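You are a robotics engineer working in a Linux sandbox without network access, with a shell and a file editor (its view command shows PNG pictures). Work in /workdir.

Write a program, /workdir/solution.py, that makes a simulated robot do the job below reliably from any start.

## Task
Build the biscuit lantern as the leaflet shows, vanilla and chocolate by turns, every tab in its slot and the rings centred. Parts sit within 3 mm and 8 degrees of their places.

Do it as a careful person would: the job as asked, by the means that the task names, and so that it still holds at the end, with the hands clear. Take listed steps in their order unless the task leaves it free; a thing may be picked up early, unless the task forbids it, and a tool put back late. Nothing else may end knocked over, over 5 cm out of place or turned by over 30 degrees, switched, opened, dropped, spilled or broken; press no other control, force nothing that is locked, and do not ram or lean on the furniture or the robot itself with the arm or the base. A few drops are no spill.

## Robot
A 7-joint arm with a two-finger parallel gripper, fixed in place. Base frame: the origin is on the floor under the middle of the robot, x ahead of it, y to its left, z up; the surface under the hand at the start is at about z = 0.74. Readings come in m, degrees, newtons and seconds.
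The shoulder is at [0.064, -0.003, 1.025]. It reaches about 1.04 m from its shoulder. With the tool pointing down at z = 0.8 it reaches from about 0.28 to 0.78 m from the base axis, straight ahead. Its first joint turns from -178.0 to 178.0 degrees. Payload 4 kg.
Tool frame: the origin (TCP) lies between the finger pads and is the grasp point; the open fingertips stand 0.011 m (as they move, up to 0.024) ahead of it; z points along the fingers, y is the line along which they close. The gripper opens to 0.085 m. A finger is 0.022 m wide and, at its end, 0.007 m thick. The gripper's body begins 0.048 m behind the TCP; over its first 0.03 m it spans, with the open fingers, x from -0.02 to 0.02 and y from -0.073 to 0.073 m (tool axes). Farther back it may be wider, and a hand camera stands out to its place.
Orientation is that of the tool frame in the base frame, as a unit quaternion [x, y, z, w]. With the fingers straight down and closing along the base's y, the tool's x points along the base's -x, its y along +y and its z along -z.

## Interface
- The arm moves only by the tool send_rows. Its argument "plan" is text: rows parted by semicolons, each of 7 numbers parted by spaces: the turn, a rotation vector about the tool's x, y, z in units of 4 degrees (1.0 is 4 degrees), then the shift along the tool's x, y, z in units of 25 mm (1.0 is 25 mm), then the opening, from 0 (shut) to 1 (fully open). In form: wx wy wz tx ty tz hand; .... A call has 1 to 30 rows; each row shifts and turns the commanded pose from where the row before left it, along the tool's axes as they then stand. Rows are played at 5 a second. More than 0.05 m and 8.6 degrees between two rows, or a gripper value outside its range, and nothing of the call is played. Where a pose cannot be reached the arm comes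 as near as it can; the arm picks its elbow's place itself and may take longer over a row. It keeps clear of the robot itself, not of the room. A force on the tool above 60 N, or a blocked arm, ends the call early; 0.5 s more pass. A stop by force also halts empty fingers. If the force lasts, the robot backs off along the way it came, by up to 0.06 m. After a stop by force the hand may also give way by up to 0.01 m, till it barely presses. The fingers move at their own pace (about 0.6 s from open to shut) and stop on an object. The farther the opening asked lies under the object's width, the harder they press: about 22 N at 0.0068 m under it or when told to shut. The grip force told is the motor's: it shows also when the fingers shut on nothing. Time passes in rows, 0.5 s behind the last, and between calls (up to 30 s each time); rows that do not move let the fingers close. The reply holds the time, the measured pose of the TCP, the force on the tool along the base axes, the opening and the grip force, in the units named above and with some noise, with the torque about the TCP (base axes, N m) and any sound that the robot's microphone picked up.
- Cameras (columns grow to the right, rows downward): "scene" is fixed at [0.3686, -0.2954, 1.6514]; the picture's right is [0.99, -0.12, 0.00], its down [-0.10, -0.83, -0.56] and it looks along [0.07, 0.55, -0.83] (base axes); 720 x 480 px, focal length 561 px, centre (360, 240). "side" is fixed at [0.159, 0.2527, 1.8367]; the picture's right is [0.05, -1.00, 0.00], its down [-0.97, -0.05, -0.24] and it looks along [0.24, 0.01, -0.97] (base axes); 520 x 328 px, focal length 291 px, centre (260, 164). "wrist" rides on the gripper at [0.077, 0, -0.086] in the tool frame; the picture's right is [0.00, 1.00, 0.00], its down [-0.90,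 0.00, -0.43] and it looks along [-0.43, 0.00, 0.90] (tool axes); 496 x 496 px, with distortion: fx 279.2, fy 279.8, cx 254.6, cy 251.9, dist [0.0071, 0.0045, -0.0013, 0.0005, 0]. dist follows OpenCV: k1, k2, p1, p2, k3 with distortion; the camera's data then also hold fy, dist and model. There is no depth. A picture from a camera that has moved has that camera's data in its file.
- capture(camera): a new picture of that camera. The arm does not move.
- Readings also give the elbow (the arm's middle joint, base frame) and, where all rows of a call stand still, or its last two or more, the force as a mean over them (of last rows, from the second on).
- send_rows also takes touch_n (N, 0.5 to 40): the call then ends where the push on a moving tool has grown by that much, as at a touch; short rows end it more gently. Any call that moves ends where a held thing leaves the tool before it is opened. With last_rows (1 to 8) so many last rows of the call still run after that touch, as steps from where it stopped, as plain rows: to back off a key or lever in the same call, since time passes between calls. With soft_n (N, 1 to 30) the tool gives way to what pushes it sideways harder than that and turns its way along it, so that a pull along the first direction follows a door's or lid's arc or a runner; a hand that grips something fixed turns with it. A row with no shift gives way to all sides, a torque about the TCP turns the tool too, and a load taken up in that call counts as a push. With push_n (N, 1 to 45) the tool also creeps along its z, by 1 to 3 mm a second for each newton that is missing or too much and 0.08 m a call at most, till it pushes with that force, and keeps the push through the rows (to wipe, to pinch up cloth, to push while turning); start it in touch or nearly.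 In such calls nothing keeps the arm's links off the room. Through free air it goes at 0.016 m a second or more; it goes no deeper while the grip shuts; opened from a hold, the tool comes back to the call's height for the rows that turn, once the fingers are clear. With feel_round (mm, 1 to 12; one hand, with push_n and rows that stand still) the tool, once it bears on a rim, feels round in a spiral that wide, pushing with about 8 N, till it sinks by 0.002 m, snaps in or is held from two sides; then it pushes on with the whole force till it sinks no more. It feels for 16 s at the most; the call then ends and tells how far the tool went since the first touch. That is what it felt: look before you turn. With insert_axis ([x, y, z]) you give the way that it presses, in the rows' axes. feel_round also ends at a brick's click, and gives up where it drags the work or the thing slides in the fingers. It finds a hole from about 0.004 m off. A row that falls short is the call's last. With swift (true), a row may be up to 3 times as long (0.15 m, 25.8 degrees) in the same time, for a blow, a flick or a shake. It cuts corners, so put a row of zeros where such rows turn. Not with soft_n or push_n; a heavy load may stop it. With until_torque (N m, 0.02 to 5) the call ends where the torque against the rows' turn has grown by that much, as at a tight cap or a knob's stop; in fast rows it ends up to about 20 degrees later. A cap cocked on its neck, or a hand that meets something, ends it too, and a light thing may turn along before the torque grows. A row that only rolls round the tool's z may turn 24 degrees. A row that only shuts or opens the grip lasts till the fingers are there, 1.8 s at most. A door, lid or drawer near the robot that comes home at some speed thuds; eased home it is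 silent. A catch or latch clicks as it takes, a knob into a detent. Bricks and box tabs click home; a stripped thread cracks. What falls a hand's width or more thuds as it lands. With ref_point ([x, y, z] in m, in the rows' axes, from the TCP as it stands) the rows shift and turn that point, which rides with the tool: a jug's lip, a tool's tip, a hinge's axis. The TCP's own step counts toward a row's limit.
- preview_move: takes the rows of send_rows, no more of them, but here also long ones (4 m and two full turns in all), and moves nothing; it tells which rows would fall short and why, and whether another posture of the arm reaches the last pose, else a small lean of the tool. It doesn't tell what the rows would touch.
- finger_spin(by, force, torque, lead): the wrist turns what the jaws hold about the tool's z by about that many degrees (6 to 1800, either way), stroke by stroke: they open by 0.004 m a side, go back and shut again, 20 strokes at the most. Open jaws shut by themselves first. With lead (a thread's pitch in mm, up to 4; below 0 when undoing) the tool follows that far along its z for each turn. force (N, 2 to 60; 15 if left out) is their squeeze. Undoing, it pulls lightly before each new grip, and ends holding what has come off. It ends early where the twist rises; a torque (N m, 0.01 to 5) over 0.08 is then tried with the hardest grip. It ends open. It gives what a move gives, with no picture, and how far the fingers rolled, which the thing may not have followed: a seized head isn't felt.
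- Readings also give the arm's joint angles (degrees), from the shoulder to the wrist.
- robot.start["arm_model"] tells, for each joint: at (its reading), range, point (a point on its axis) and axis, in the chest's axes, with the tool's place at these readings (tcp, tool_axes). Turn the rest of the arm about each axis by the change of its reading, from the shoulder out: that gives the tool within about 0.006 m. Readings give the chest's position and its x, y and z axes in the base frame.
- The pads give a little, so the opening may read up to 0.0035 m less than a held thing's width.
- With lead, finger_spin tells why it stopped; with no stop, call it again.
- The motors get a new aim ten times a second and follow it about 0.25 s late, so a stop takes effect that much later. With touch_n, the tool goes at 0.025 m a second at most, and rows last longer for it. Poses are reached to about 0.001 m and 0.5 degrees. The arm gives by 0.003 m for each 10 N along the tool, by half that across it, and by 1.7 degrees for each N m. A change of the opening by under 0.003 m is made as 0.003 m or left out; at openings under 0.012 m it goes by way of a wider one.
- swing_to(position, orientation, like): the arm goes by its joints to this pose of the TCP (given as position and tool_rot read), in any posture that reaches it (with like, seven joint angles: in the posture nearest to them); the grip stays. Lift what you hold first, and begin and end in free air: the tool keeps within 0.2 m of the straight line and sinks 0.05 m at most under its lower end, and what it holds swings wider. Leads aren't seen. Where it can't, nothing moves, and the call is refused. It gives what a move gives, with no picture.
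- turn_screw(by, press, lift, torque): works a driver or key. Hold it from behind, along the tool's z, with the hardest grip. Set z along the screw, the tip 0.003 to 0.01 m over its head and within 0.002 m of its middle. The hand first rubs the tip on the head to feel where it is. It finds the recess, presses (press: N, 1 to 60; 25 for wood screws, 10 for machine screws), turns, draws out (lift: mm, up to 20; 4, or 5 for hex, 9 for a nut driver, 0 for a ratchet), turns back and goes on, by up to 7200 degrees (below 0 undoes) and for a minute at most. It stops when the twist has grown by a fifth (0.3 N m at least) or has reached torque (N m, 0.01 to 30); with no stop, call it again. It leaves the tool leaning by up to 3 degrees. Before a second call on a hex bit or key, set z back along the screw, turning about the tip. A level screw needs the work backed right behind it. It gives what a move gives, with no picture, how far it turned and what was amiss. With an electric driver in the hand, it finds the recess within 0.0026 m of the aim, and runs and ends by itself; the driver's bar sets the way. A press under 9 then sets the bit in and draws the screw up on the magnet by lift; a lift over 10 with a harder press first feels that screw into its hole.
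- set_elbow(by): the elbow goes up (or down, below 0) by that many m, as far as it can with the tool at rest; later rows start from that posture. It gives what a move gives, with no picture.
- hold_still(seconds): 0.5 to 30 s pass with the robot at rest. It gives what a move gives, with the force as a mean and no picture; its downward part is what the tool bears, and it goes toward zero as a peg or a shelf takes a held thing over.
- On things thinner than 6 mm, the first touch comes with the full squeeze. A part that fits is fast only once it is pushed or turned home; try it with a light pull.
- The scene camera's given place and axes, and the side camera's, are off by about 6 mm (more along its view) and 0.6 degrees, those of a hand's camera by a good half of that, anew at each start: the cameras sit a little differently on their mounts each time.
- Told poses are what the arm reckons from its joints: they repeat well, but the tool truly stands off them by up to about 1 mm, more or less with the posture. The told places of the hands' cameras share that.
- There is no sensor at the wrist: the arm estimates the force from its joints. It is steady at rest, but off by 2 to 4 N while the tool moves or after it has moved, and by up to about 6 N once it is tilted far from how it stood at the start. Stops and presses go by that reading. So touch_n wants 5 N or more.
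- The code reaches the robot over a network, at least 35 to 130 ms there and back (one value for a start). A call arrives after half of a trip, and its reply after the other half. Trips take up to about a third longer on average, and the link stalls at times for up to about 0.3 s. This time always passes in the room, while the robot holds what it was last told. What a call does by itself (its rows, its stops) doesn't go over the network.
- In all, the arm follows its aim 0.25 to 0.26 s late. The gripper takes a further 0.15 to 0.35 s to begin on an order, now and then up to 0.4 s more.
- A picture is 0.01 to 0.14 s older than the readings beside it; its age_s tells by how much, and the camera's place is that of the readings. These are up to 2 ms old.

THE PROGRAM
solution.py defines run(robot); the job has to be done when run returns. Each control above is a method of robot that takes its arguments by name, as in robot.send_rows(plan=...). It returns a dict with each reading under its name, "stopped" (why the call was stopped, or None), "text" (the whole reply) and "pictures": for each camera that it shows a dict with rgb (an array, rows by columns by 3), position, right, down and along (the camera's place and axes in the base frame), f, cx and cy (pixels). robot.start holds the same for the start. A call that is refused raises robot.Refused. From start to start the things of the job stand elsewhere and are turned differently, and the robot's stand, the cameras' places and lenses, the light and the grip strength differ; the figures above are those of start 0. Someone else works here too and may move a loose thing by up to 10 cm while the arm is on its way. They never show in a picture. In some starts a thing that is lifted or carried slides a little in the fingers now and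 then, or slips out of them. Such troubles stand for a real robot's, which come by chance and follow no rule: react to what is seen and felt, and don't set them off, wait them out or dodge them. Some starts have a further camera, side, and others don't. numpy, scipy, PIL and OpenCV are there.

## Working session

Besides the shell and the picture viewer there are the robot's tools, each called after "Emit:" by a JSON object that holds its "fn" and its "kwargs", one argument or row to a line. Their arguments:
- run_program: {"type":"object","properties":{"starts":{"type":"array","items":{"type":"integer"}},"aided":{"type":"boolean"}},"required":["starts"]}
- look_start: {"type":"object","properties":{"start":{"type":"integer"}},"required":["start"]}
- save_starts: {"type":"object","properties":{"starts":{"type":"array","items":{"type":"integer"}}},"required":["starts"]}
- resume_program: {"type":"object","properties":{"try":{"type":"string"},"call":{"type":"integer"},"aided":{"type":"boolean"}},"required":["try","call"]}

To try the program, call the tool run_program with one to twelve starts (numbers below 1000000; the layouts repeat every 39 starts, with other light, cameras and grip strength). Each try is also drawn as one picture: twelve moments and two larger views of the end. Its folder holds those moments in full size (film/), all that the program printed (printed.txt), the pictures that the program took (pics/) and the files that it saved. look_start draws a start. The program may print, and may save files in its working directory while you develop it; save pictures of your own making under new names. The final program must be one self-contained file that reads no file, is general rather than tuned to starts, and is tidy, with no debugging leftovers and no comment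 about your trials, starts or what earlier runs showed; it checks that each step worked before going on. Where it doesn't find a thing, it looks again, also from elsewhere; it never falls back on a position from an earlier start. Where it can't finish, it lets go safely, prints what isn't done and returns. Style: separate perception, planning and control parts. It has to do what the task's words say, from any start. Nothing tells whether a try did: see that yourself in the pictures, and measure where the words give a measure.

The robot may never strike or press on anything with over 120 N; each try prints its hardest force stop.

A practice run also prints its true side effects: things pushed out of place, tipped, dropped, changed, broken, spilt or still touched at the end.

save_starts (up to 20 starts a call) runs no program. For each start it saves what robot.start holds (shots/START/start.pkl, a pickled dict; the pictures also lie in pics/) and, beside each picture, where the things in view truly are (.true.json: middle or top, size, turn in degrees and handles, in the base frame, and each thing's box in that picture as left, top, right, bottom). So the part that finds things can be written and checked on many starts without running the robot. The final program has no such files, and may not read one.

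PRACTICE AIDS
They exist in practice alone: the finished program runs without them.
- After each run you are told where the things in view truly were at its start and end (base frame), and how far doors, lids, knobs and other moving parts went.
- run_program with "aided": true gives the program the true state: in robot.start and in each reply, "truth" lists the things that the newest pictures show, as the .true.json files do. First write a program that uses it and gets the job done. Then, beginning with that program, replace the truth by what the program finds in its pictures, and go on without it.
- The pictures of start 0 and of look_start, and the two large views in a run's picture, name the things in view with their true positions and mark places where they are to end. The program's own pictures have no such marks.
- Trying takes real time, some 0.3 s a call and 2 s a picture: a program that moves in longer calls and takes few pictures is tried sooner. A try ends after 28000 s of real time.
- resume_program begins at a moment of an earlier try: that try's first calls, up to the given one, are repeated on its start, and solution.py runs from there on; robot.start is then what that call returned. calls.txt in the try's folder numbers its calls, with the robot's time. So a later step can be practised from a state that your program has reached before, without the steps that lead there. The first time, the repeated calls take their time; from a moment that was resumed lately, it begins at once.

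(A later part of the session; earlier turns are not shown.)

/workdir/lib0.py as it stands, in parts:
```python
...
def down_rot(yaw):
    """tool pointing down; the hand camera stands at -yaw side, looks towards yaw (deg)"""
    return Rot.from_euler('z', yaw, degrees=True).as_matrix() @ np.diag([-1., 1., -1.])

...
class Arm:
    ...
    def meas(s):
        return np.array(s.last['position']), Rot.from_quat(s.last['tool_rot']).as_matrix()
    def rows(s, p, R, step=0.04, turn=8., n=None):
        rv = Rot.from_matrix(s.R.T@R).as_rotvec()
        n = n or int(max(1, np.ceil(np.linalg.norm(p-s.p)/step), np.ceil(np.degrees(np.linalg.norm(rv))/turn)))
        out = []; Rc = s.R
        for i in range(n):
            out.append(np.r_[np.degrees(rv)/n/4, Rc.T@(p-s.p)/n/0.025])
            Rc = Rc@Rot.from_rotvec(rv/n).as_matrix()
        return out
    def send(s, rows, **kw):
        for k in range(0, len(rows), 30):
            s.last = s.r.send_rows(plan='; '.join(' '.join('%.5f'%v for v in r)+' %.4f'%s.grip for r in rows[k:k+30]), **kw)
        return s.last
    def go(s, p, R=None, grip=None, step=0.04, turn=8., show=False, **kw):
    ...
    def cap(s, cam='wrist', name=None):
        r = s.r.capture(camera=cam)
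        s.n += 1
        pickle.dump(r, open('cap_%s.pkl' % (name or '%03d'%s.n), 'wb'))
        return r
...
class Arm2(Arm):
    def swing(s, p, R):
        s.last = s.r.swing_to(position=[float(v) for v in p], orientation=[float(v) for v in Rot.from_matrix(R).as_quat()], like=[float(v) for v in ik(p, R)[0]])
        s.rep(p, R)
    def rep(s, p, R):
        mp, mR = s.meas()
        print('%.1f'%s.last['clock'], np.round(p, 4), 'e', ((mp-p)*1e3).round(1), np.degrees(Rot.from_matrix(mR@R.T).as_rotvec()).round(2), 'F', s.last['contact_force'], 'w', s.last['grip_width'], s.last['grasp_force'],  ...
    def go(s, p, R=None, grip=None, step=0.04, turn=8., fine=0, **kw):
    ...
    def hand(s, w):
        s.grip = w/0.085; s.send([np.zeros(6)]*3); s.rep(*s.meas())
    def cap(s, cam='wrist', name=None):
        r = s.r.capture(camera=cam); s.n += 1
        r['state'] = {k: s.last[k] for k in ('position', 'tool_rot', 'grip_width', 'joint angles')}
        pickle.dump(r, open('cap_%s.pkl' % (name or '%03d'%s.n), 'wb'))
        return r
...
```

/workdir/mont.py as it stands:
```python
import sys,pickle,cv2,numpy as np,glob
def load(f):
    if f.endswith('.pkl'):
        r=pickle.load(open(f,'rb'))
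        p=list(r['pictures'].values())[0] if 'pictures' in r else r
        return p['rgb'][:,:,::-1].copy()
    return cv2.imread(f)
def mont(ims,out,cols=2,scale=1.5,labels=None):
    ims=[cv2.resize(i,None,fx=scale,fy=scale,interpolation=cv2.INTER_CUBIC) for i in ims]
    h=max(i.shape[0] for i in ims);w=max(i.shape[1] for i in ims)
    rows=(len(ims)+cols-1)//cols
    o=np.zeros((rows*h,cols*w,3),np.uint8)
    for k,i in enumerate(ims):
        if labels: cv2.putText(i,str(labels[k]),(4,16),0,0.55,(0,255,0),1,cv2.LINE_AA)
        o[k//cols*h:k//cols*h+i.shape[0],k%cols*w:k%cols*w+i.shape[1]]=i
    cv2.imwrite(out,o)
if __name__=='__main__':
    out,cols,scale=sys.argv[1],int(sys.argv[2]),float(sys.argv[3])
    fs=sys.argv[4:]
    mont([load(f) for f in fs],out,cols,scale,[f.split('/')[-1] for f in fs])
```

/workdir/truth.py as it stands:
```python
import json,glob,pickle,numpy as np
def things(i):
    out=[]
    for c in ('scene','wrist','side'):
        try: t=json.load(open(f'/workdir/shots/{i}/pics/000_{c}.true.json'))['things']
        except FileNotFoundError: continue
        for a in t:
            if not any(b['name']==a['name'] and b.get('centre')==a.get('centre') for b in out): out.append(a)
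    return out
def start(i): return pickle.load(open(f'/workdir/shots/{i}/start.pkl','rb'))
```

Emit:
{"fn": "run_program", "kwargs": {
  "starts": [8]
}}

```text
start 8: the program crashed; ended at 127 s after 92 calls; force stops 0; side effects: none; picture: runs/005_start8/film.png
truly, at the start (base frame, m): vanilla window biscuit middle [0.633, 0.237, 0.799], turned -47.0 degrees; chocolate leaf biscuit middle [0.535, 0.144, 0.775], turned -47.0 degrees; chocolate window biscuit middle [0.585, 0.192, 0.799], turned -47.0 degrees; vanilla leaf biscuit middle [0.491, 0.103, 0.775], turned -47.0 degrees; vanilla window biscuit middle [0.691, 0.175, 0.799], turned -47.0 degrees; chocolate leaf biscuit middle [0.593, 0.083, 0.775], turned -47.0 degrees; chocolate window biscuit middle [0.644, 0.131, 0.799], turned -47.0 degrees; vanilla leaf biscuit middle [0.549, 0.041, 0.775], turned -47.0 degrees; vanilla window biscuit middle [0.749, 0.114, 0.799], turned -47.0 degrees; chocolate leaf biscuit middle [0.651, 0.021, 0.775], turned -47.0 degrees; chocolate window biscuit middle [0.702, 0.069, 0.799], turned -47.0 degrees; vanilla leaf biscuit middle [0.608, -0.02, 0.775], turned -47.0 degrees; battery candle middle [0.451, 0.054, 0.774], turned -53.0 degrees; roof biscuit middle [0.176, 0.344, 0.757], turned -54.0 degrees; largest ring biscuit middle [0.333, 0.521, 0.755], turned -44.0 degrees; large ring biscuit middle [0.271, 0.617, 0.755], turned 124.0 degrees
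truly, at the end (base frame, m): vanilla window biscuit middle [0.633, 0.237, 0.799], turned -47.0 degrees; chocolate leaf biscuit middle [0.535, 0.144, 0.775], turned -47.0 degrees; chocolate window biscuit middle [0.586, 0.193, 0.799], turned -47.0 degrees; vanilla leaf biscuit middle [0.491, 0.103, 0.775], turned -47.0 degrees; vanilla window biscuit middle [0.691, 0.175, 0.799], turned -47.0 degrees; chocolate leaf biscuit middle [0.593, 0.083, 0.775], turned -47.0 degrees; chocolate window biscuit middle [0.644, 0.131, 0.799], turned -47.0 degrees; vanilla leaf biscuit middle [0.549, 0.041, 0.775], turned -47.0 degrees; vanilla window biscuit middle [0.749, 0.114, 0.799], turned -47.0 degrees; chocolate leaf biscuit middle [0.651, 0.021, 0.775], turned -47.0 degrees; chocolate window biscuit middle [0.702, 0.069, 0.799], turned -47.0 degrees; vanilla leaf biscuit middle [0.608, -0.02, 0.775], turned -47.0 degrees; battery candle middle [0.451, 0.054, 0.774], turned -53.0 degrees; roof biscuit middle [0.176, 0.344, 0.757], turned -54.0 degrees; largest ring biscuit middle [0.333, 0.521, 0.755], turned -44.0 degrees; large ring biscuit middle [0.271, 0.617, 0.755], turned 124.0 degrees
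] [-0.21 -0.21  0.27] F [-0.7, 0.1, 0.5] w 0.0853 0.0 None [ -43   54  -79  100 -121  -50  172]
112.4 [0.6083 0.1225 0.9219] e [-10.7 -29.7  -2.7] [ 18.86  -0.59 -75.16] F [-1.0, 1.8, 1.1] w 0.0853 0.0 None [ -32   90 -123   95  -88 -101  175]
113.3 [0.6  0.15 0.95] e [ -2.4 -57.1 -30.4] [ 24.64  -0.29 -74.61] F [-0.7, 1.8, 1.4] w 0.0853 0.0 None [ -32   90 -123   95  -88 -101  175]
114.6 [0.585 0.192 0.899] e [ 12.6 -99.1  20.6] [ 24.64  -0.29 -74.61] F [-0.6, 1.9, 1.3] w 0.0255 0.0 None [ -32   90 -123   95  -88 -101  175]
115.5 [0.585 0.192 0.844] e [ 12.6 -99.1  75.6] [ 24.64  -0.29 -74.61] F [-0.7, 1.9, 1.3] w 0.0255 0.0 None [ -32   90 -123   95  -88 -101  175]
116.3 [0.585 0.192 0.844] e [ 12.6 -99.1  75.6] [ 24.64  -0.29 -74.61] F [-0.6, 1.8, 1.3] w 0.0255 0.0 None [ -32   90 -123   95  -88 -101  175]
118.0 [0.5976 0.0929 0.9196] e [0. 0. 0.] [0. 0. 0.] F [-0.6, 1.9, 1.2] w 0.0 29.1 None [ -32   90 -123   95  -88 -101  175]
123.5 [0.585 0.192 0.864] e [ 2.4 -0.4  7.6] [ 0.29 -0.48 -0.14] F [1.0, -1.7, 10.5] w 0.0 25.7 None [ -24   91 -114   99  -83  -92  164]
125.2 [0.585 0.192 0.999] e [-0.8  2.4 -6.7] [-0.19  0.54  0.16] F [-1.1, 1.9, -0.7] w 0.0 28.8 None [ -20   79 -121   89  -93 -100  166]
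126.8 [0.45 0.1  1.15] e [ 82.   57.9 -97.9] [ 13.47  -5.47 -20.08] F [-1.2, -0.5, 0.5] w 0.0 29.2 None [ -17   75 -131   84  -99 -118  175]
(array([-71.58879311, -22.76410095,   0.        , 102.71484952,
       -85.35793036,  65.45742372, -42.9793861 ]), np.float64(0.4664886901181609))
Traceback (most recent call last):
  File "solution.py", line 140, in run
    a.swing(tg+sc['along']*0.06+zt*0.05, R); a.cap('scene')
    ~~~~~~~^^^^^^^^^^^^^^^^^^^^^^^^^^^^^^^^
  File "solution.py", line 70, in swing
    s.last = s.r.swing_to(position=[float(v) for v in p], orientation=[float(v) for v in Rot.from_matrix(R).as_quat()], like=[float(v) for v in ik(p, R)[0]])
             ~~~~~~~~~~~~^^^^^^^^^^^^^^^^^^^^^^^^^^^^^^^^^^^^^^^^^^^^^^^^^^^^^^^^^^^^^^^^^^^^^^^^^^^^^^^^^^^^^^^^^^^^^^^^^^^^^^^^^^^^^^^^^^^^^^^^^^^^^^^^^^^^
Refused: it found no way there; nothing moved
```

```bash
cd /workdir; grep -v "^ \|^[a-z]" runs/005_start8/printed.txt | cut -c1-170 | head -50
```

```text
7.0 [0.4  0.27 1.  ] e [-0.4  0.6 -0.4] [-0.08  0.21 -0.08] F [-0.2, 1.6, -1.4] w 0.0853 0.0 None [39 20  1 91  0 69  5]
11.4 [0.4435 0.3066 0.836 ] e [ 0.1  0.2 -0.3] [-0.14  0.19  0.01] F [-0.7, -0.1, 0.5] w 0.0853 0.0 None [  74   52   64   96  -51   66 -103]
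12.4 [0.4435 0.3066 0.836 ] e [-0.4 -0.6  0.6] [ 0.36 -0.3   0.17] F [-0.9, -0.1, 0.2] w 0.0853 0.0 None [  75   52   64   96  -52   66 -102]
14.9 [0.4419 0.3062 0.836 ] e [-0.4 -0.2 -0.3] [-0.06  0.15 -0.03] F [-0.6, 0.6, 0.5] w 0.0853 0.0 None [ 69  46  50  96 -41  58 -51]
15.9 [0.4419 0.3062 0.836 ] e [ 0.8 -0.1 -0.5] [-0.06  0.15 -0.13] F [-0.9, 0.6, 0.1] w 0.0853 0.2 None [ 68  46  50  96 -41  58 -51]
18.4 [0.4414 0.3046 0.836 ] e [-0.1  0.6  0.5] [-0.21 -0.15 -0.03] F [-0.9, 0.8, -0.3] w 0.0853 0.0 None [ 61  41  35  96 -28  52  -2]
19.4 [0.4414 0.3046 0.836 ] e [-0.3 -0.4  0.5] [ 0.25 -0.21 -0.14] F [-0.3, 0.3, -0.2] w 0.0853 0.1 None [ 60  41  35  96 -28  52  -1]
21.9 [0.4425 0.3034 0.836 ] e [-0.1  0.7 -0.7] [-0.31  0.05  0.17] F [-0.5, 1.2, -0.1] w 0.0853 0.0 None [ 51  39  20  95 -16  49  49]
24.4 [0.4441 0.3038 0.836 ] e [ 0.3 -0.1  0.5] [0.16 0.06 0.23] F [-0.4, 1.3, -0.5] w 0.0853 0.1 None [40 38  3 95 -3 48 98]
26.8 [0.4446 0.3054 0.836 ] e [ 0.2  0.  -0.7] [ 0.01 -0.11 -0.14] F [-0.1, 1.1, 1.3] w 0.0853 0.0 None [ 30  39 -13  94  11  48 145]
29.5 [0.4652 0.2812 0.8232] e [-0.7 -0.5 -0.1] [-0.09  0.13 -0.1 ] F [-2.0, 1.3, -0.9] w 0.0853 0.1 None [ 14  46 -11  88 -18  58 122]
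33.6 [0.4192 0.2828 0.8232] e [-0.3 -0.3  0.2] [0.07 0.05 0.21] F [-0.5, 3.3, 1.7] w 0.0853 0.1 None [ 59  31  31 129 -99  19 103]
37.6 [0.4208 0.3288 0.8232] e [-0.7  0.5  0.5] [0.09 0.05 0.28] F [1.0, -0.8, 1.6] w 0.0853 0.0 None [  53   44   -8   93 -143  -57   50]
39.7 [0.4704 0.2757 0.8501] e [ 0.4 -0.5 -0.7] [-0.34 -0.02 -0.06] F [-1.4, -1.2, 0.1] w 0.0853 0.2 None [  -2   51  -46   87 -163  -58   91]
43.0 [0.4738 0.3337 0.9311] e [-0.1 -0.2  0.5] [0.11 0.17 0.07] F [-1.8, 1.7, -0.1] w 0.0853 0.0 None [   8   51  -66   78 -134  -79  151]
46.4 [0.1522 0.3218 0.8182] e [-0.2  0.1  0.4] [ 0.11  0.09 -0.04] F [-0.1, 0.9, -0.8] w 0.0853 0.0 None [ 53  37 -53 144 -82 -49  34]
49.7 [0.1787 0.3411 0.8359] e [ 0.5 -0.2  0.4] [ 0.09 -0.17 -0.08] F [-0.6, 1.7, -1.2] w 0.0853 0.0 None [  28   38  -56  120 -137  -42   22]
53.0 [0.3152 0.5044 0.8102] e [-0.7 -0.4 -1.6] [-0.29 -0.08  0.2 ] F [-0.8, 2.2, -0.6] w 0.0853 0.1 None [  34   58  -59   95 -107  -57  103]
56.7 [0.3346 0.5205 0.82  ] e [-0.4 -0.   0.4] [0.04 0.34 0.16] F [-0.9, 2.3, -0.7] w 0.0853 0.0 None [  37   61  -48   68 -146  -68   83]
59.4 [0.2152 0.5254 0.8102] e [-0.2  0.4 -0.7] [ 0.15 -0.27  0.23] F [0.5, 1.4, 0.8] w 0.0853 0.1 None [  51   50  -46   98 -115  -49   95]
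63.1 [0.2346 0.5415 0.82  ] e [ 0.  -1.  -0.1] [0.11 0.11 0.02] F [-1.3, 0.5, -0.9] w 0.0853 0.0 None [  45   57  -45   76 -149  -61   73]
65.8 [0.2532 0.6004 0.8102] e [-0.6  0.8 -0.8] [-0.07  0.25  0.36] F [-1.1, 1.8, 1.6] w 0.0853 0.0 None [  54   57  -45   79 -121  -55  108]
70.0 [0.2726 0.6165 0.82  ] e [ 0.   0.2 -0.7] [-0.45  0.07  0.42] F [-0.9, 1.0, -1.4] w 0.0853 0.0 None [  50   69  -54   50 -139  -77   77]
72.7 [0.1012 0.5744 0.8102] e [0.5 0.6 0.6] [0.19 0.01 0.  ] F [1.0, 0.2, 1.2] w 0.0853 0.1 None [  64   56  -52   89 -112  -60   84]
76.7 [0.1206 0.5905 0.82  ] e [-0.2 -0.6  0.2] [ 0.12 -0.02  0.37] F [-1.5, 0.1, 0.7] w 0.0853 0.1 None [  60   57  -42   72 -151  -60   64]
79.4 [0.0192 0.5114 0.8102] e [-0.5 -0.  -0.6] [-0.09 -0.23  0.06] F [-0.1, 0.1, 0.1] w 0.0853 0.1 None [  78   46  -39  100 -121  -50   74]
83.2 [0.0386 0.5275 0.82  ] e [ 0.2 -0.  -0.4] [0.04 0.34 0.16] F [-1.1, 0.9, -0.2] w 0.0853 0.0 None [  64   49  -40   89 -154  -49   54]
86.2 [0.35 0.3  0.98] e [-0.3  0.4  1.5] [-0.17 -0.19 -0.08] F [-0.7, 1.3, -1.4] w 0.0853 0.0 None [   3   35  -70   95 -146  -74  144]
88.8 [0.5  0.05 0.95] e [ 0.3  0.2 -0.7] [ 0.19 -0.17  0.07] F [-1.0, 2.2, 0.0] w 0.0853 0.0 None [ -37   52  -85   94 -128  -83  170]
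90.4 [0.4339 0.038  0.8391] e [-0.8 -0.2  1.2] [-0.18 -0.02  0.07] F [-1.9, 1.1, -1.2] w 0.0853 0.0 None [ -53   56  -83  127 -107  -52  152]
93.9 [0.4591 0.0453 0.8428] e [ 0.3  0.4 -0.6] [ 0.21 -0.02  0.19] F [-1.0, -0.1, 1.2] w 0.0853 0.2 None [ -36   52  -56   98 -153  -63  106]
95.4 [ 0.549  -0.0326  0.8363] e [-0.3 -0.5  0.1] [0.04 0.38 0.32] F [-1.1, -0.1, -2.7] w 0.0853 0.0 None [ -35   57  -52   80 -148  -72  115]
98.7 [ 0.5241 -0.0378  0.834 ] e [-0.5  0.1  0. ] [-0.44 -0.24 -0.09] F [-0.9, 1.8, 0.3] w 0.0853 0.2 None [ -56   62  -79  109 -112  -56  175]
102.9 [0.55 0.1  0.98] e [-0.7  1.3 -0.5] [ 0.01 -0.34  0.21] F [-2.3, 1.8, -0.4] w 0.0853 0.1 None [ -22   44  -67   79 -139  -82  139]
107.3 [0.6317 0.0975 0.9219] e [0.1 0.6 0.1] [-0.14 -0.07  0.03] F [-1.3, -1.2, 0.0] w 0.0853 0.0 None [ -10   48  -46   70 -140  -74   96]
110.6 [0.5962 0.0878 0.9192] e [-0.6 -0.5  1. ] [-0.21 -0.21  0.27] F [-0.7, 0.1, 0.5] w 0.0853 0.0 None [ -43   54  -79  100 -121  -50  172]
112.4 [0.6083 0.1225 0.9219] e [-10.7 -29.7  -2.7] [ 18.86  -0.59 -75.16] F [-1.0, 1.8, 1.1] w 0.0853 0.0 None [ -32   90 -123   95  -88 -101  175]
113.3 [0.6  0.15 0.95] e [ -2.4 -57.1 -30.4] [ 24.64  -0.29 -74.61] F [-0.7, 1.8, 1.4] w 0.0853 0.0 None [ -32   90 -123   95  -88 -101  175]
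114.6 [0.585 0.192 0.899] e [ 12.6 -99.1  20.6] [ 24.64  -0.29 -74.61] F [-0.6, 1.9, 1.3] w 0.0255 0.0 None [ -32   90 -123   95  -88 -101  175]
115.5 [0.585 0.192 0.844] e [ 12.6 -99.1  75.6] [ 24.64  -0.29 -74.61] F [-0.7, 1.9, 1.3] w 0.0255 0.0 None [ -32   90 -123   95  -88 -101  175]
116.3 [0.585 0.192 0.844] e [ 12.6 -99.1  75.6] [ 24.64  -0.29 -74.61] F [-0.6, 1.8, 1.3] w 0.0255 0.0 None [ -32   90 -123   95  -88 -101  175]
118.0 [0.5976 0.0929 0.9196] e [0. 0. 0.] [0. 0. 0.] F [-0.6, 1.9, 1.2] w 0.0 29.1 None [ -32   90 -123   95  -88 -101  175]
123.5 [0.585 0.192 0.864] e [ 2.4 -0.4  7.6] [ 0.29 -0.48 -0.14] F [1.0, -1.7, 10.5] w 0.0 25.7 None [ -24   91 -114   99  -83  -92  164]
125.2 [0.585 0.192 0.999] e [-0.8  2.4 -6.7] [-0.19  0.54  0.16] F [-1.1, 1.9, -0.7] w 0.0 28.8 None [ -20   79 -121   89  -93 -100  166]
126.8 [0.45 0.1  1.15] e [ 82.   57.9 -97.9] [ 13.47  -5.47 -20.08] F [-1.2, -0.5, 0.5] w 0.0 29.2 None [ -17   75 -131   84  -99 -118  175]
(array([-71.58879311, -22.76410095,   0.        , 102.71484952,
Traceback (most recent call last):
Refused: it found no way there; nothing moved
```

```bash
cd /workdir; d=runs/005_start8; ls $d/*.pkl | wc -l; python3 mont.py v/a.png 3 1.1 $d/cap_0{01,07,10,13,14,15,24,25,26}.pkl
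```

```text
35
```

View /workdir/v/a.png

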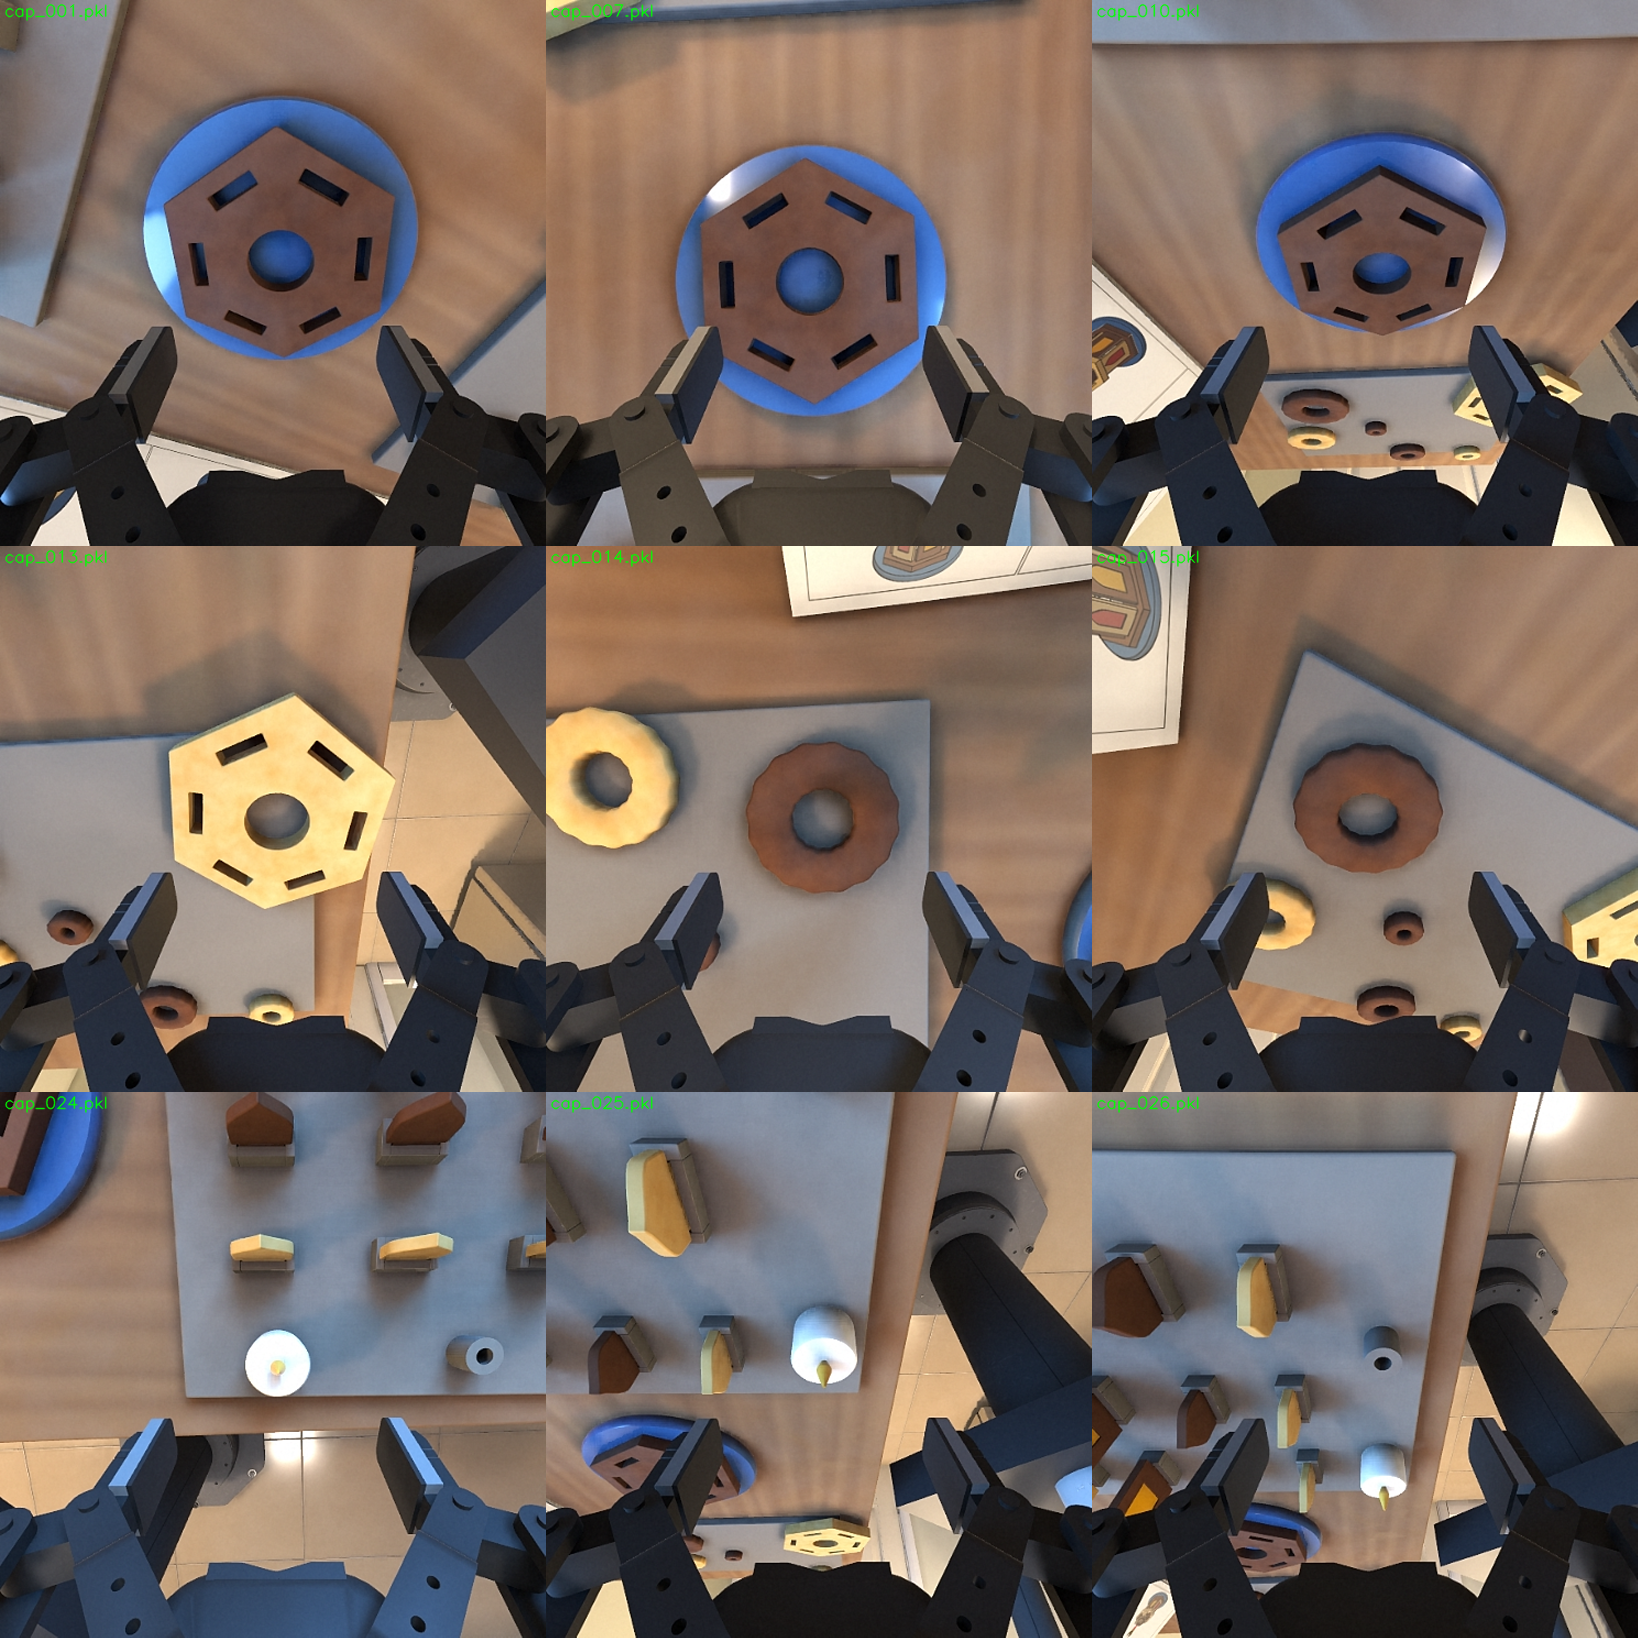

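```bash
cd /workdir; cat > t_col.py <<'E'
from truth import *
from mont import *
def flav(rgb,k=0.8):
    im=cv2.GaussianBlur(rgb.astype(np.float32),(0,0),1.0)+8
    L=np.log(im);u=L[...,0]-L[...,1];v=L[...,1]-L[...,2]
    f=u-k*v
    ok=(im.mean(2)>60)
    return f-np.median(f[ok])
def show(f):
    o=np.zeros(f.shape+(3,),np.uint8)
    o[...,2]=np.clip(f*800,0,255);o[...,1]=np.clip(-f*800,0,255);o[...,0]=np.clip((abs(f)-.45)*800,0,255)
    return o
if __name__=='__main__':
    ims=[]
    for i in (9,28,22,34,10,2):
        r=start(i)['pictures']['wrist']['rgb'];ims+=[r[:,:,::-1],show(flav(r))]
    mont(ims,'v/a.png',4,0.8)
E
python3 t_col.py
```

```text
(no output)
```

View /workdir/v/a.png

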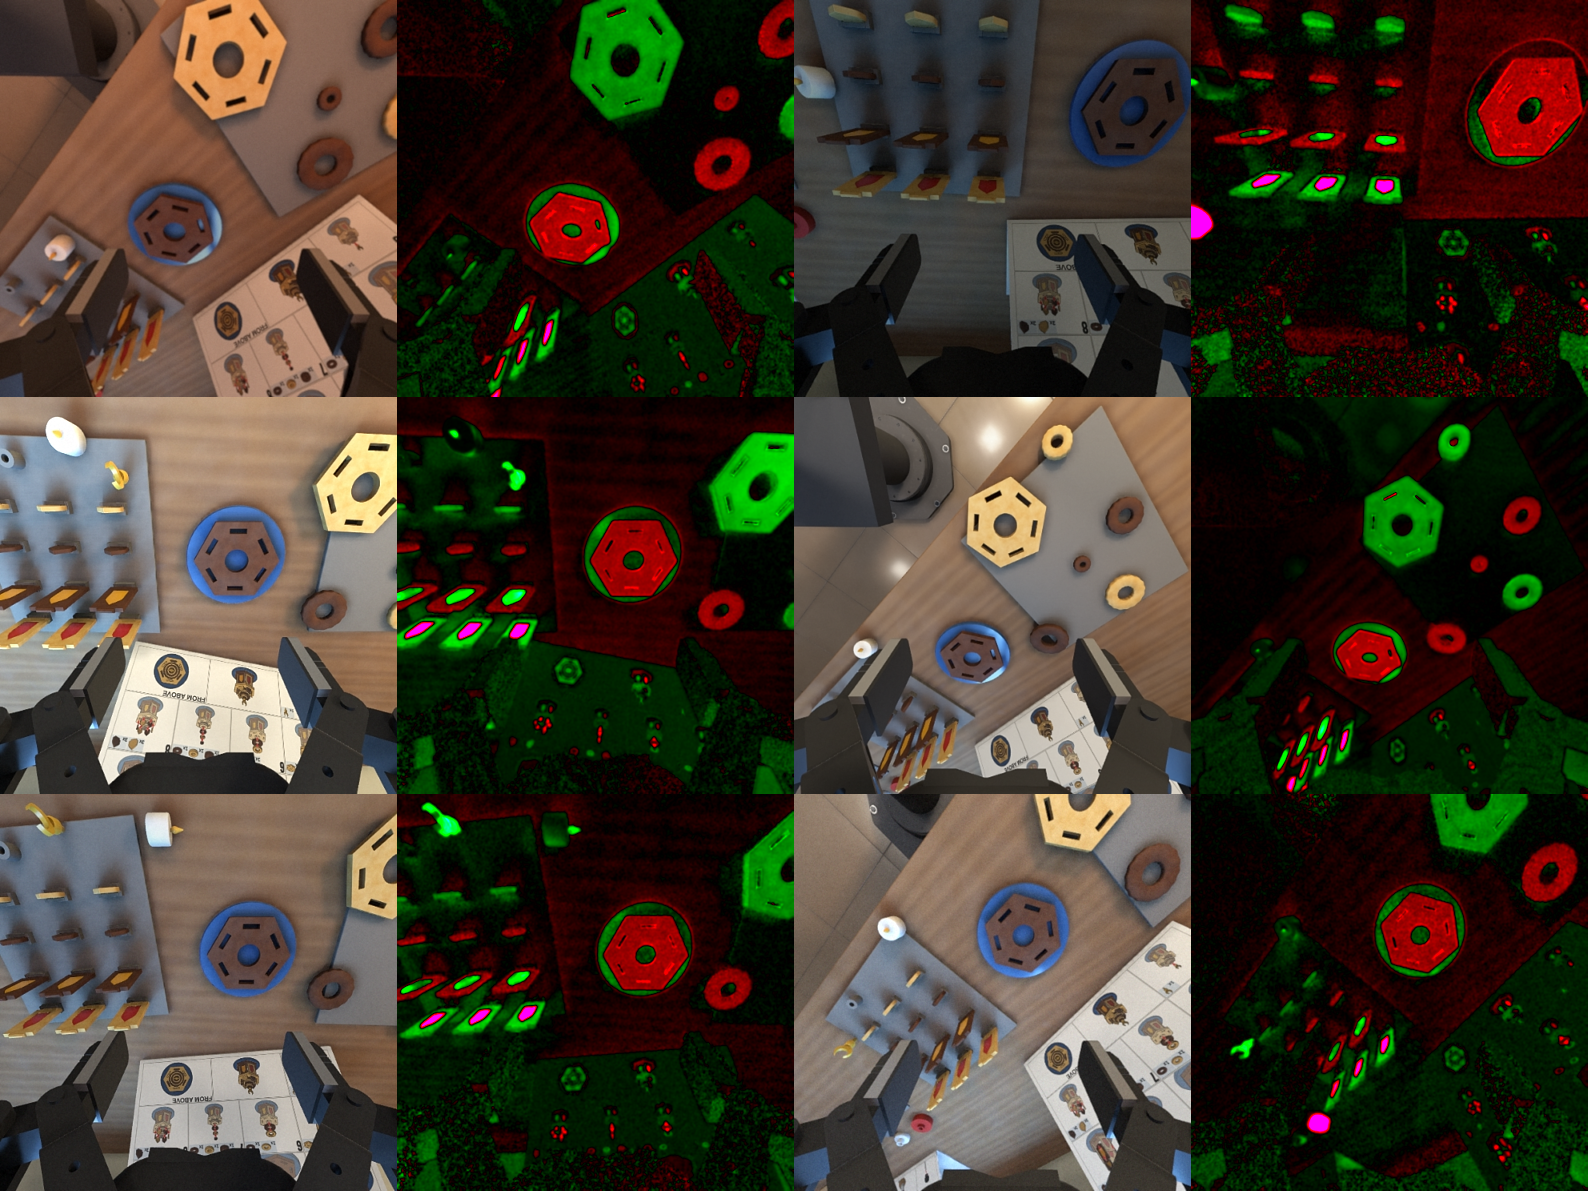

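```bash
cd /workdir; cat > exp3.py <<'E'

def run(robot):
    a = Arm2(robot); z = np.array([0, 0, 1.]); t0=time.time()
    a.swing([0.40, 0.27, 0.95], down_rot(223)); print('rt',time.time()-t0)
    p0=np.array([0.40,0.27,0.95]);R=down_rot(223)
    print('hold')
    for i in range(3): a.last=robot.hold_still(seconds=0.5); a.rep(p0,R)
    print('zero rows')
    for i in range(3): a.send([np.zeros(6)]); a.rep(p0,R)
    print('x steps .25mm')
    for i in range(8): a.send([np.r_[0,0,0,R.T@[0.00025,0,0]/0.025]]); a.rep(p0,R)
    print('back')
    for i in range(8): a.send([np.r_[0,0,0,R.T@[-0.00025,0,0]/0.025]]); a.rep(p0,R)
    print('down 3mm')
    for i in range(8): a.send([np.r_[0,0,0,0,0,0.003/0.025]]); a.rep(p0-z*0.003*(i+1),R)
    print('rt',time.time()-t0)
    W = np.array([0.585, 0.192, 0.799])
    a.swing(W+z*0.13, down_rot(313)); print('rt',time.time()-t0)
    a.go(W+z*0.09, down_rot(313), grip=0.3); a.cap()
    a.go(W+z*0.045, down_rot(313), step=0.01); a.cap()
    a.hand(0); a.cap()
    a.go(W+z*0.065, step=0.005); a.cap()
    a.go(W+z*0.2); a.cap()
    sc = robot.start['pictures']['scene']
    tg = sc['position']+sc['along']*0.24
    a.swing([0.5, -0.05, 1.2], down_rot(200))
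    zt = sc['right']; yt = sc['along']; xt = np.cross(yt, zt)
    R = Rot.from_matrix(np.c_[xt, yt, zt]).as_matrix()
    a.swing(tg+sc['along']*0.06+zt*0.05, R); a.cap('scene')
    a.go(tg-zt*0.03-sc['along']*0.06, R); a.cap('scene'); a.cap()
    a.go(tg+sc['along']*0.02, R); a.cap('scene')
    R9=R@Rot.from_euler('z', 90, degrees=True).as_matrix()
    a.go(tg+sc['along']*0.02, R9); a.cap('scene')
    a.go(tg+sc['along']*0.06+zt*0.12, R9); a.cap('scene')
    a.go(tg+sc['along']*0.06+zt*0.12, R); a.cap('scene')
    print('rt',time.time()-t0)
E
cat lib0.py exp3.py > solution.py
```

```text
(no output)
```

Emit:
{"fn": "run_program", "kwargs": {
  "starts": [8]
}}

```text
start 8: the program crashed; ended at 52 s after 44 calls; force stops 0; side effects: lantern wall is still touched; picture: runs/006_start8/film.png
truly, at the start (base frame, m): vanilla window biscuit middle [0.633, 0.237, 0.799], turned -47.0 degrees; chocolate leaf biscuit middle [0.535, 0.144, 0.775], turned -47.0 degrees; chocolate window biscuit middle [0.585, 0.192, 0.799], turned -47.0 degrees; vanilla leaf biscuit middle [0.491, 0.103, 0.775], turned -47.0 degrees; vanilla window biscuit middle [0.691, 0.175, 0.799], turned -47.0 degrees; chocolate leaf biscuit middle [0.593, 0.083, 0.775], turned -47.0 degrees; chocolate window biscuit middle [0.644, 0.131, 0.799], turned -47.0 degrees; vanilla leaf biscuit middle [0.549, 0.041, 0.775], turned -47.0 degrees; vanilla window biscuit middle [0.749, 0.114, 0.799], turned -47.0 degrees; chocolate leaf biscuit middle [0.651, 0.021, 0.775], turned -47.0 degrees; chocolate window biscuit middle [0.702, 0.069, 0.799], turned -47.0 degrees; vanilla leaf biscuit middle [0.608, -0.02, 0.775], turned -47.0 degrees; battery candle middle [0.451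, 0.054, 0.774], turned -53.0 degrees; roof biscuit middle [0.176, 0.344, 0.757], turned -54.0 degrees; largest ring biscuit middle [0.333, 0.521, 0.755], turned -44.0 degrees; large ring biscuit middle [0.271, 0.617, 0.755], turned 124.0 degrees
truly, at the end (base frame, m): vanilla window biscuit middle [0.633, 0.237, 0.799], turned -47.0 degrees; chocolate leaf biscuit middle [0.535, 0.144, 0.775], turned -47.0 degrees; chocolate window biscuit middle [0.5, -0.05, 1.155], turned -160.0 degrees; vanilla leaf biscuit middle [0.491, 0.103, 0.775], turned -47.0 degrees; vanilla window biscuit middle [0.691, 0.175, 0.799], turned -47.0 degrees; chocolate leaf biscuit middle [0.593, 0.083, 0.775], turned -47.0 degrees; chocolate window biscuit middle [0.644, 0.131, 0.799], turned -47.0 degrees; vanilla leaf biscuit middle [0.549, 0.041, 0.775], turned -47.0 degrees; vanilla window biscuit middle [0.749, 0.114, 0.799], turned -47.0 degrees; chocolate leaf biscuit middle [0.651, 0.021, 0.775], turned -47.0 degrees; chocolate window biscuit middle [0.702, 0.069, 0.799], turned -47.0 degrees; vanilla leaf biscuit middle [0.608, -0.02, 0.775], turned -47.0 degrees; battery candle middle [0.451, 0.054, 0.774], turned -53.0 degrees; roof biscuit middle [0.176, 0.344, 0.757], turned -54.0 degrees; largest ring biscuit middle [0.333, 0.521, 0.755], turned -44.0 degrees; large ring biscuit middle [0.271, 0.617, 0.755], turned 124.0 degrees
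 [-0.08  0.21 -0.04] F [-0.3, 0.3, 0.0] w 0.0853 0.1 None [39 23  2 98 -1 59  6]
29.4 [0.4   0.27  0.935] e [ 0.2 -0.4 -0.6] [-0.08  0.21 -0.04] F [-0.7, 0.7, -0.1] w 0.0853 0.1 None [39 24  2 98 -1 58  6]
30.1 [0.4   0.27  0.932] e [0.4 0.  0.4] [-0.08  0.21 -0.04] F [-1.1, 1.4, -0.2] w 0.0853 0.0 None [39 24  2 99 -1 58  6]
30.9 [0.4   0.27  0.929] e [ 0.5  0.3 -0.3] [-0.08  0.21 -0.04] F [-0.7, 0.3, -0.3] w 0.0853 0.0 None [39 24  2 99 -1 57  6]
31.7 [0.4   0.27  0.926] e [-0.2  0.2 -0.3] [-0.08  0.21 -0.04] F [0.2, 1.3, -0.9] w 0.0853 0.1 None [39 24  1 99 -1 57  5]
rt 14.627933740615845
37.9 [0.585 0.192 0.929] e [ 0.2  0.4 -0.4] [-0.01  0.26  0.08] F [0.4, -0.4, 0.6] w 0.0853 0.0 None [ 18  40  -3  72   2  69 112]
rt 16.95273470878601
39.4 [0.585 0.192 0.889] e [ 0.  -0.4  0.2] [ 0.01 -0.26  0.08] F [2.6, 0.2, -0.4] w 0.0253 0.2 None [ 18  41  -3  76   2  63 112]
41.4 [0.585 0.192 0.844] e [-0.6 -0.3  0.1] [-0.09 -0.21  0.08] F [1.9, 0.3, 1.1] w 0.0253 0.1 None [ 19  44  -2  79   2  57 112]
43.3 [0.5846 0.1919 0.8442] e [0. 0. 0.] [0. 0. 0.] F [1.3, 0.5, 1.2] w 0.0055 33.9 None [ 19  44  -2  79   2  57 112]
45.0 [0.585 0.192 0.864] e [ 0.5 -0.1  0.3] [0. 0. 0.] F [-1.7, -0.3, 1.3] w 0.0055 33.5 None [ 19  43  -2  77   2  60 112]
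46.7 [0.585 0.192 0.999] e [-0.1 -0.5  0.2] [0. 0. 0.] F [-0.9, 1.6, -0.8] w 0.0055 33.6 None [ 18  36  -3  64   2  80 111]
51.8 [ 0.5  -0.05  1.2 ] e [-0.1  0.1  0. ] [ 0.02 -0.11  0.17] F [0.7, 1.6, 0.2] w 0.0055 33.8 None [ -5  20   3  54  -1 106  28]
Traceback (most recent call last):
  File "solution.py", line 127, in run
    a.swing(tg+sc['along']*0.06+zt*0.05, R); a.cap('scene')
    ~~~~~~~^^^^^^^^^^^^^^^^^^^^^^^^^^^^^^^^
  File "solution.py", line 70, in swing
    s.last = s.r.swing_to(position=[float(v) for v in p], orientation=[float(v) for v in Rot.from_matrix(R).as_quat()], like=[float(v) for v in ik(p, R)[0]])
             ~~~~~~~~~~~~^^^^^^^^^^^^^^^^^^^^^^^^^^^^^^^^^^^^^^^^^^^^^^^^^^^^^^^^^^^^^^^^^^^^^^^^^^^^^^^^^^^^^^^^^^^^^^^^^^^^^^^^^^^^^^^^^^^^^^^^^^^^^^^^^^^^
Refused: it found no way there; nothing moved
```

```bash
cd /workdir; head -36 runs/006_start8/printed.txt | sed 's/w 0.08.*None//; s/\[0.4 .*\] e/e/' | cut -c1-130; tail -3 runs/006_start8/calls.txt
cat > exp4.py <<'E'

def run(robot):
    a = Arm2(robot); a.grip=0
    sc = pickle.load(open('/workdir/shots/8/start.pkl','rb'))['pictures']['scene']
    tg = sc['position']+sc['along']*0.24
    zt = sc['right']; yt = sc['along']; xt = np.cross(yt, zt)
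    R = Rot.from_matrix(np.c_[xt, yt, zt]).as_matrix()
    def go(p,R):
        a.p,a.R=a.meas(); a.send(a.rows(p,R)+[np.zeros(6)]); a.rep(p,R)
    go(np.array([0.62,-0.1,1.38]), R)
    go(tg+sc['along']*0.06+zt*0.05, R); a.cap('scene')
    go(tg-zt*0.03-sc['along']*0.06, R); a.cap('scene'); a.cap()
    go(tg+sc['along']*0.02, R); a.cap('scene')
    R9=R@Rot.from_euler('z', -90, degrees=True).as_matrix()
    go(tg+sc['along']*0.02, R9); a.cap('scene')
    go(tg+sc['along']*0.08+zt*0.12, R9); a.cap('scene')
    go(tg+sc['along']*0.08+zt*0.12, R); a.cap('scene')
E
cat lib0.py exp4.py > solution.py
```

```text
7.0 e [ 0.1  0.1 -0.2] [-0.08  0.21 -0.04] F [-0.4, 1.4, -1.6]  [39 22  2 97 -1 61  6]
rt 2.505366086959839
hold
8.1 e [ 0.1  0.1 -0.1] [-0.08  0.21 -0.04] F [-0.4, 1.5, -1.5]  [39 22  2 97 -1 61  6]
9.2 e [ 0.1  0.1 -0.1] [-0.08  0.21 -0.04] F [-0.3, 1.4, -1.4]  [39 22  2 97 -1 61  6]
10.3 e [ 0.1  0.1 -0.1] [-0.08  0.21 -0.04] F [-0.3, 1.3, -1.6]  [39 22  2 97 -1 61  6]
zero rows
11.1 e [ 0.1  0.1 -0.1] [-0.08  0.21 -0.04] F [-0.4, 1.5, -1.6]  [39 22  2 97 -1 61  6]
11.9 e [ 0.1  0.1 -0.1] [-0.08  0.21 -0.04] F [-0.3, 1.4, -1.5]  [39 22  2 97 -1 61  6]
12.7 e [ 0.1  0.1 -0.1] [-0.08  0.21 -0.04] F [-0.4, 1.5, -1.5]  [39 22  2 97 -1 61  6]
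x steps .25mm
13.4 e [ 0.1  0.1 -0.1] [-0.08  0.21 -0.04] F [-0.3, 1.5, -1.4]  [39 22  2 97 -1 61  6]
14.2 e [ 0.1  0.1 -0.1] [-0.08  0.21 -0.04] F [-0.4, 1.5, -1.5]  [39 22  2 97 -1 61  6]
15.0 e [ 1.2 -0.2 -0.2] [-0.08  0.21 -0.04] F [0.0, 1.4, -1.4]  [39 23  2 97 -1 61  6]
15.8 e [ 1.1 -0.1 -0.2] [-0.08  0.21 -0.04] F [-0.1, 1.3, -1.2]  [39 23  2 97 -1 61  6]
16.6 e [ 1.1 -0.1 -0.2] [-0.08  0.21 -0.04] F [0.1, 1.3, -1.2]  [39 23  2 97 -1 61  6]
17.4 e [ 1.1 -0.1 -0.2] [-0.08  0.21 -0.04] F [-0.1, 1.3, -1.4]  [39 23  2 97 -1 61  6]
18.2 e [ 2.2 -0.2 -0.2] [-0.08  0.21 -0.04] F [0.2, 1.3, -1.2]  [39 23  2 97 -1 61  6]
19.0 e [ 2.1 -0.1 -0.2] [-0.08  0.21 -0.04] F [0.2, 1.2, -1.2]  [39 23  2 97 -1 61  6]
back
19.8 e [ 2.1 -0.1 -0.2] [-0.08  0.21 -0.04] F [0.3, 1.3, -1.2]  [39 23  2 97 -1 61  6]
20.6 e [ 2.1 -0.1 -0.2] [-0.08  0.21 -0.04] F [0.3, 1.3, -1.2]  [39 23  2 97 -1 61  6]
21.4 e [ 1.1  0.  -0.3] [-0.08  0.21 -0.04] F [0.7, 1.7, -1.9]  [39 23  2 97 -1 61  6]
22.2 e [ 1.2  0.  -0.3] [-0.08  0.21 -0.04] F [0.6, 1.5, -1.9]  [39 23  2 97 -1 61  6]
23.0 e [ 1.1  0.  -0.3] [-0.08  0.21 -0.04] F [0.7, 1.5, -1.9]  [39 23  2 97 -1 61  6]
23.8 e [ 1.1  0.  -0.3] [-0.08  0.21 -0.04] F [0.6, 1.6, -1.9]  [39 23  2 97 -1 61  6]
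24.6 e [ 0.2  0.  -0.2] [-0.08  0.21 -0.04] F [0.4, 1.6, -1.8]  [39 22  2 97 -1 61  6]
25.4 e [ 0.3  0.  -0.2] [-0.08  0.21 -0.04] F [0.4, 1.6, -2.1]  [39 22  2 97 -1 61  6]
down 3mm
26.2 e [ 0.1 -0.1 -0.5] [-0.08  0.21 -0.04] F [0.7, 0.5, -1.2]  [39 23  2 97 -1 60  6]
26.9 e [ 0.  -0.2 -0.5] [-0.08  0.21 -0.04] F [-0.1, 1.5, -0.4]  [39 23  2 98 -1 60  6]
27.8 e [ 0.2 -0.2 -0.6] [-0.08  0.21 -0.04] F [-0.1, 1.1, -0.5]  [39 23  2 98 -1 59  6]
28.6 e [ 0.3 -0.1  0.4] [-0.08  0.21 -0.04] F [-0.3, 0.3, 0.0]  [39 23  2 98 -1 59  6]
29.4 e [ 0.2 -0.4 -0.6] [-0.08  0.21 -0.04] F [-0.7, 0.7, -0.1]  [39 24  2 98 -1 58  6]
30.1 e [0.4 0.  0.4] [-0.08  0.21 -0.04] F [-1.1, 1.4, -0.2]  [39 24  2 99 -1 58  6]
30.9 e [ 0.5  0.3 -0.3] [-0.08  0.21 -0.04] F [-0.7, 0.3, -0.3]  [39 24  2 99 -1 57  6]
41 46.7 s send_rows
42 46.7 s capture
43 51.8 s swing_to
```

Emit:
{"fn": "resume_program", "kwargs": {
  "try": "006_start8",
  "call": 43
}}

```text
start 8: the program ran to its end; ended at 71 s after 14 calls; force stops 0; side effects: lantern wall is still touched; picture: runs/007_start8/film.png
truly, at the start (base frame, m): vanilla window biscuit middle [0.633, 0.237, 0.799], turned -47.0 degrees; chocolate leaf biscuit middle [0.535, 0.144, 0.775], turned -47.0 degrees; chocolate window biscuit middle [0.585, 0.192, 0.799], turned -47.0 degrees; vanilla leaf biscuit middle [0.491, 0.103, 0.775], turned -47.0 degrees; vanilla window biscuit middle [0.691, 0.175, 0.799], turned -47.0 degrees; chocolate leaf biscuit middle [0.593, 0.083, 0.775], turned -47.0 degrees; chocolate window biscuit middle [0.644, 0.131, 0.799], turned -47.0 degrees; vanilla leaf biscuit middle [0.549, 0.041, 0.775], turned -47.0 degrees; vanilla window biscuit middle [0.749, 0.114, 0.799], turned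 -47.0 degrees; chocolate leaf biscuit middle [0.651, 0.021, 0.775], turned -47.0 degrees; chocolate window biscuit middle [0.702, 0.069, 0.799], turned -47.0 degrees; vanilla leaf biscuit middle [0.608, -0.02, 0.775], turned -47.0 degrees; battery candle middle [0.451, 0.054, 0.774], turned -53.0 degrees; roof biscuit middle [0.176, 0.344, 0.757], turned -54.0 degrees; largest ring biscuit middle [0.333, 0.521, 0.755], turned -44.0 degrees; large ring biscuit middle [0.271, 0.617, 0.755], turned 124.0 degrees
truly, at the end (base frame, m): vanilla window biscuit middle [0.633, 0.237, 0.799], turned -47.0 degrees; chocolate leaf biscuit middle [0.535, 0.144, 0.775], turned -47.0 degrees; chocolate window biscuit middle [0.582, -0.154, 1.398], turned 80.0 degrees; vanilla leaf biscuit middle [0.491, 0.103, 0.775], turned -47.0 degrees; vanilla window biscuit middle [0.691, 0.175, 0.799], turned -47.0 degrees; chocolate leaf biscuit middle [0.593, 0.083, 0.775], turned -47.0 degrees; chocolate window biscuit middle [0.644, 0.131, 0.799], turned -47.0 degrees; vanilla leaf biscuit middle [0.549, 0.041, 0.775], turned -47.0 degrees; vanilla window biscuit middle [0.749, 0.114, 0.799], turned -47.0 degrees; chocolate leaf biscuit middle [0.651, 0.021, 0.775], turned -47.0 degrees; chocolate window biscuit middle [0.702, 0.069, 0.799], turned -47.0 degrees; vanilla leaf biscuit middle [0.608, -0.02, 0.775], turned -47.0 degrees; battery candle middle [0.451, 0.054, 0.774], turned -53.0 degrees; roof biscuit middle [0.176, 0.344, 0.757], turned -54.0 degrees; largest ring biscuit middle [0.333, 0.521, 0.755], turned -44.0 degrees; large ring biscuit middle [0.271, 0.617, 0.755], turned 124.0 degrees
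57.0 [ 0.62 -0.1   1.38] e [ 0.2 -0.1 -0.5] [-0.22  0.31 -0.11] F [0.1, 2.7, 0.4] w 0.0055 34.0 None [ -32   -6  -15  108 -138   15   16]
58.9 [ 0.4671 -0.1487  1.4166] e [-0.2  0.4 -1. ] [ 0.3  -0.02 -0.14] F [-0.9, 0.9, 0.4] w 0.0055 33.9 None [-18 -25  15 113 -81  26 -35]
60.6 [ 0.3804 -0.2026  1.5184] e [-0.7 -0.9 -0.4] [-0.25 -0.2  -0.02] F [0.3, 0.9, 0.4] w 0.0055 33.7 None [-26 -25  28  92 -61  52 -58]
62.1 [ 0.4151 -0.164   1.4505] e [-0.1  0.5  0.6] [ 0.3  -0.08  0.08] F [-0.3, 1.8, 0.3] w 0.0053 33.7 None [-24 -29  19 107 -68  37 -49]
65.5 [ 0.4151 -0.164   1.4505] e [ 0.  -0.5  0.2] [-0.1   0.16  0.09] F [0.1, 1.3, 1.6] w 0.0055 33.7 None [ -4 -33  25 107 -47  25  26]
67.2 [ 0.5379 -0.1462  1.3996] e [ 0.3  0.3 -0.5] [-0.08  0.13 -0.09] F [1.6, 1.4, 1.7] w 0.0055 33.9 None [ 33 -25  39 112 -53  -4  37]
70.5 [ 0.5379 -0.1462  1.3996] e [ 0.3 -0.2 -0.1] [ 0.12 -0.08 -0.1 ] F [0.5, 1.2, 0.3] w 0.0055 34.2 None [ 54 -34  44 112 -77 -21 -22]
```

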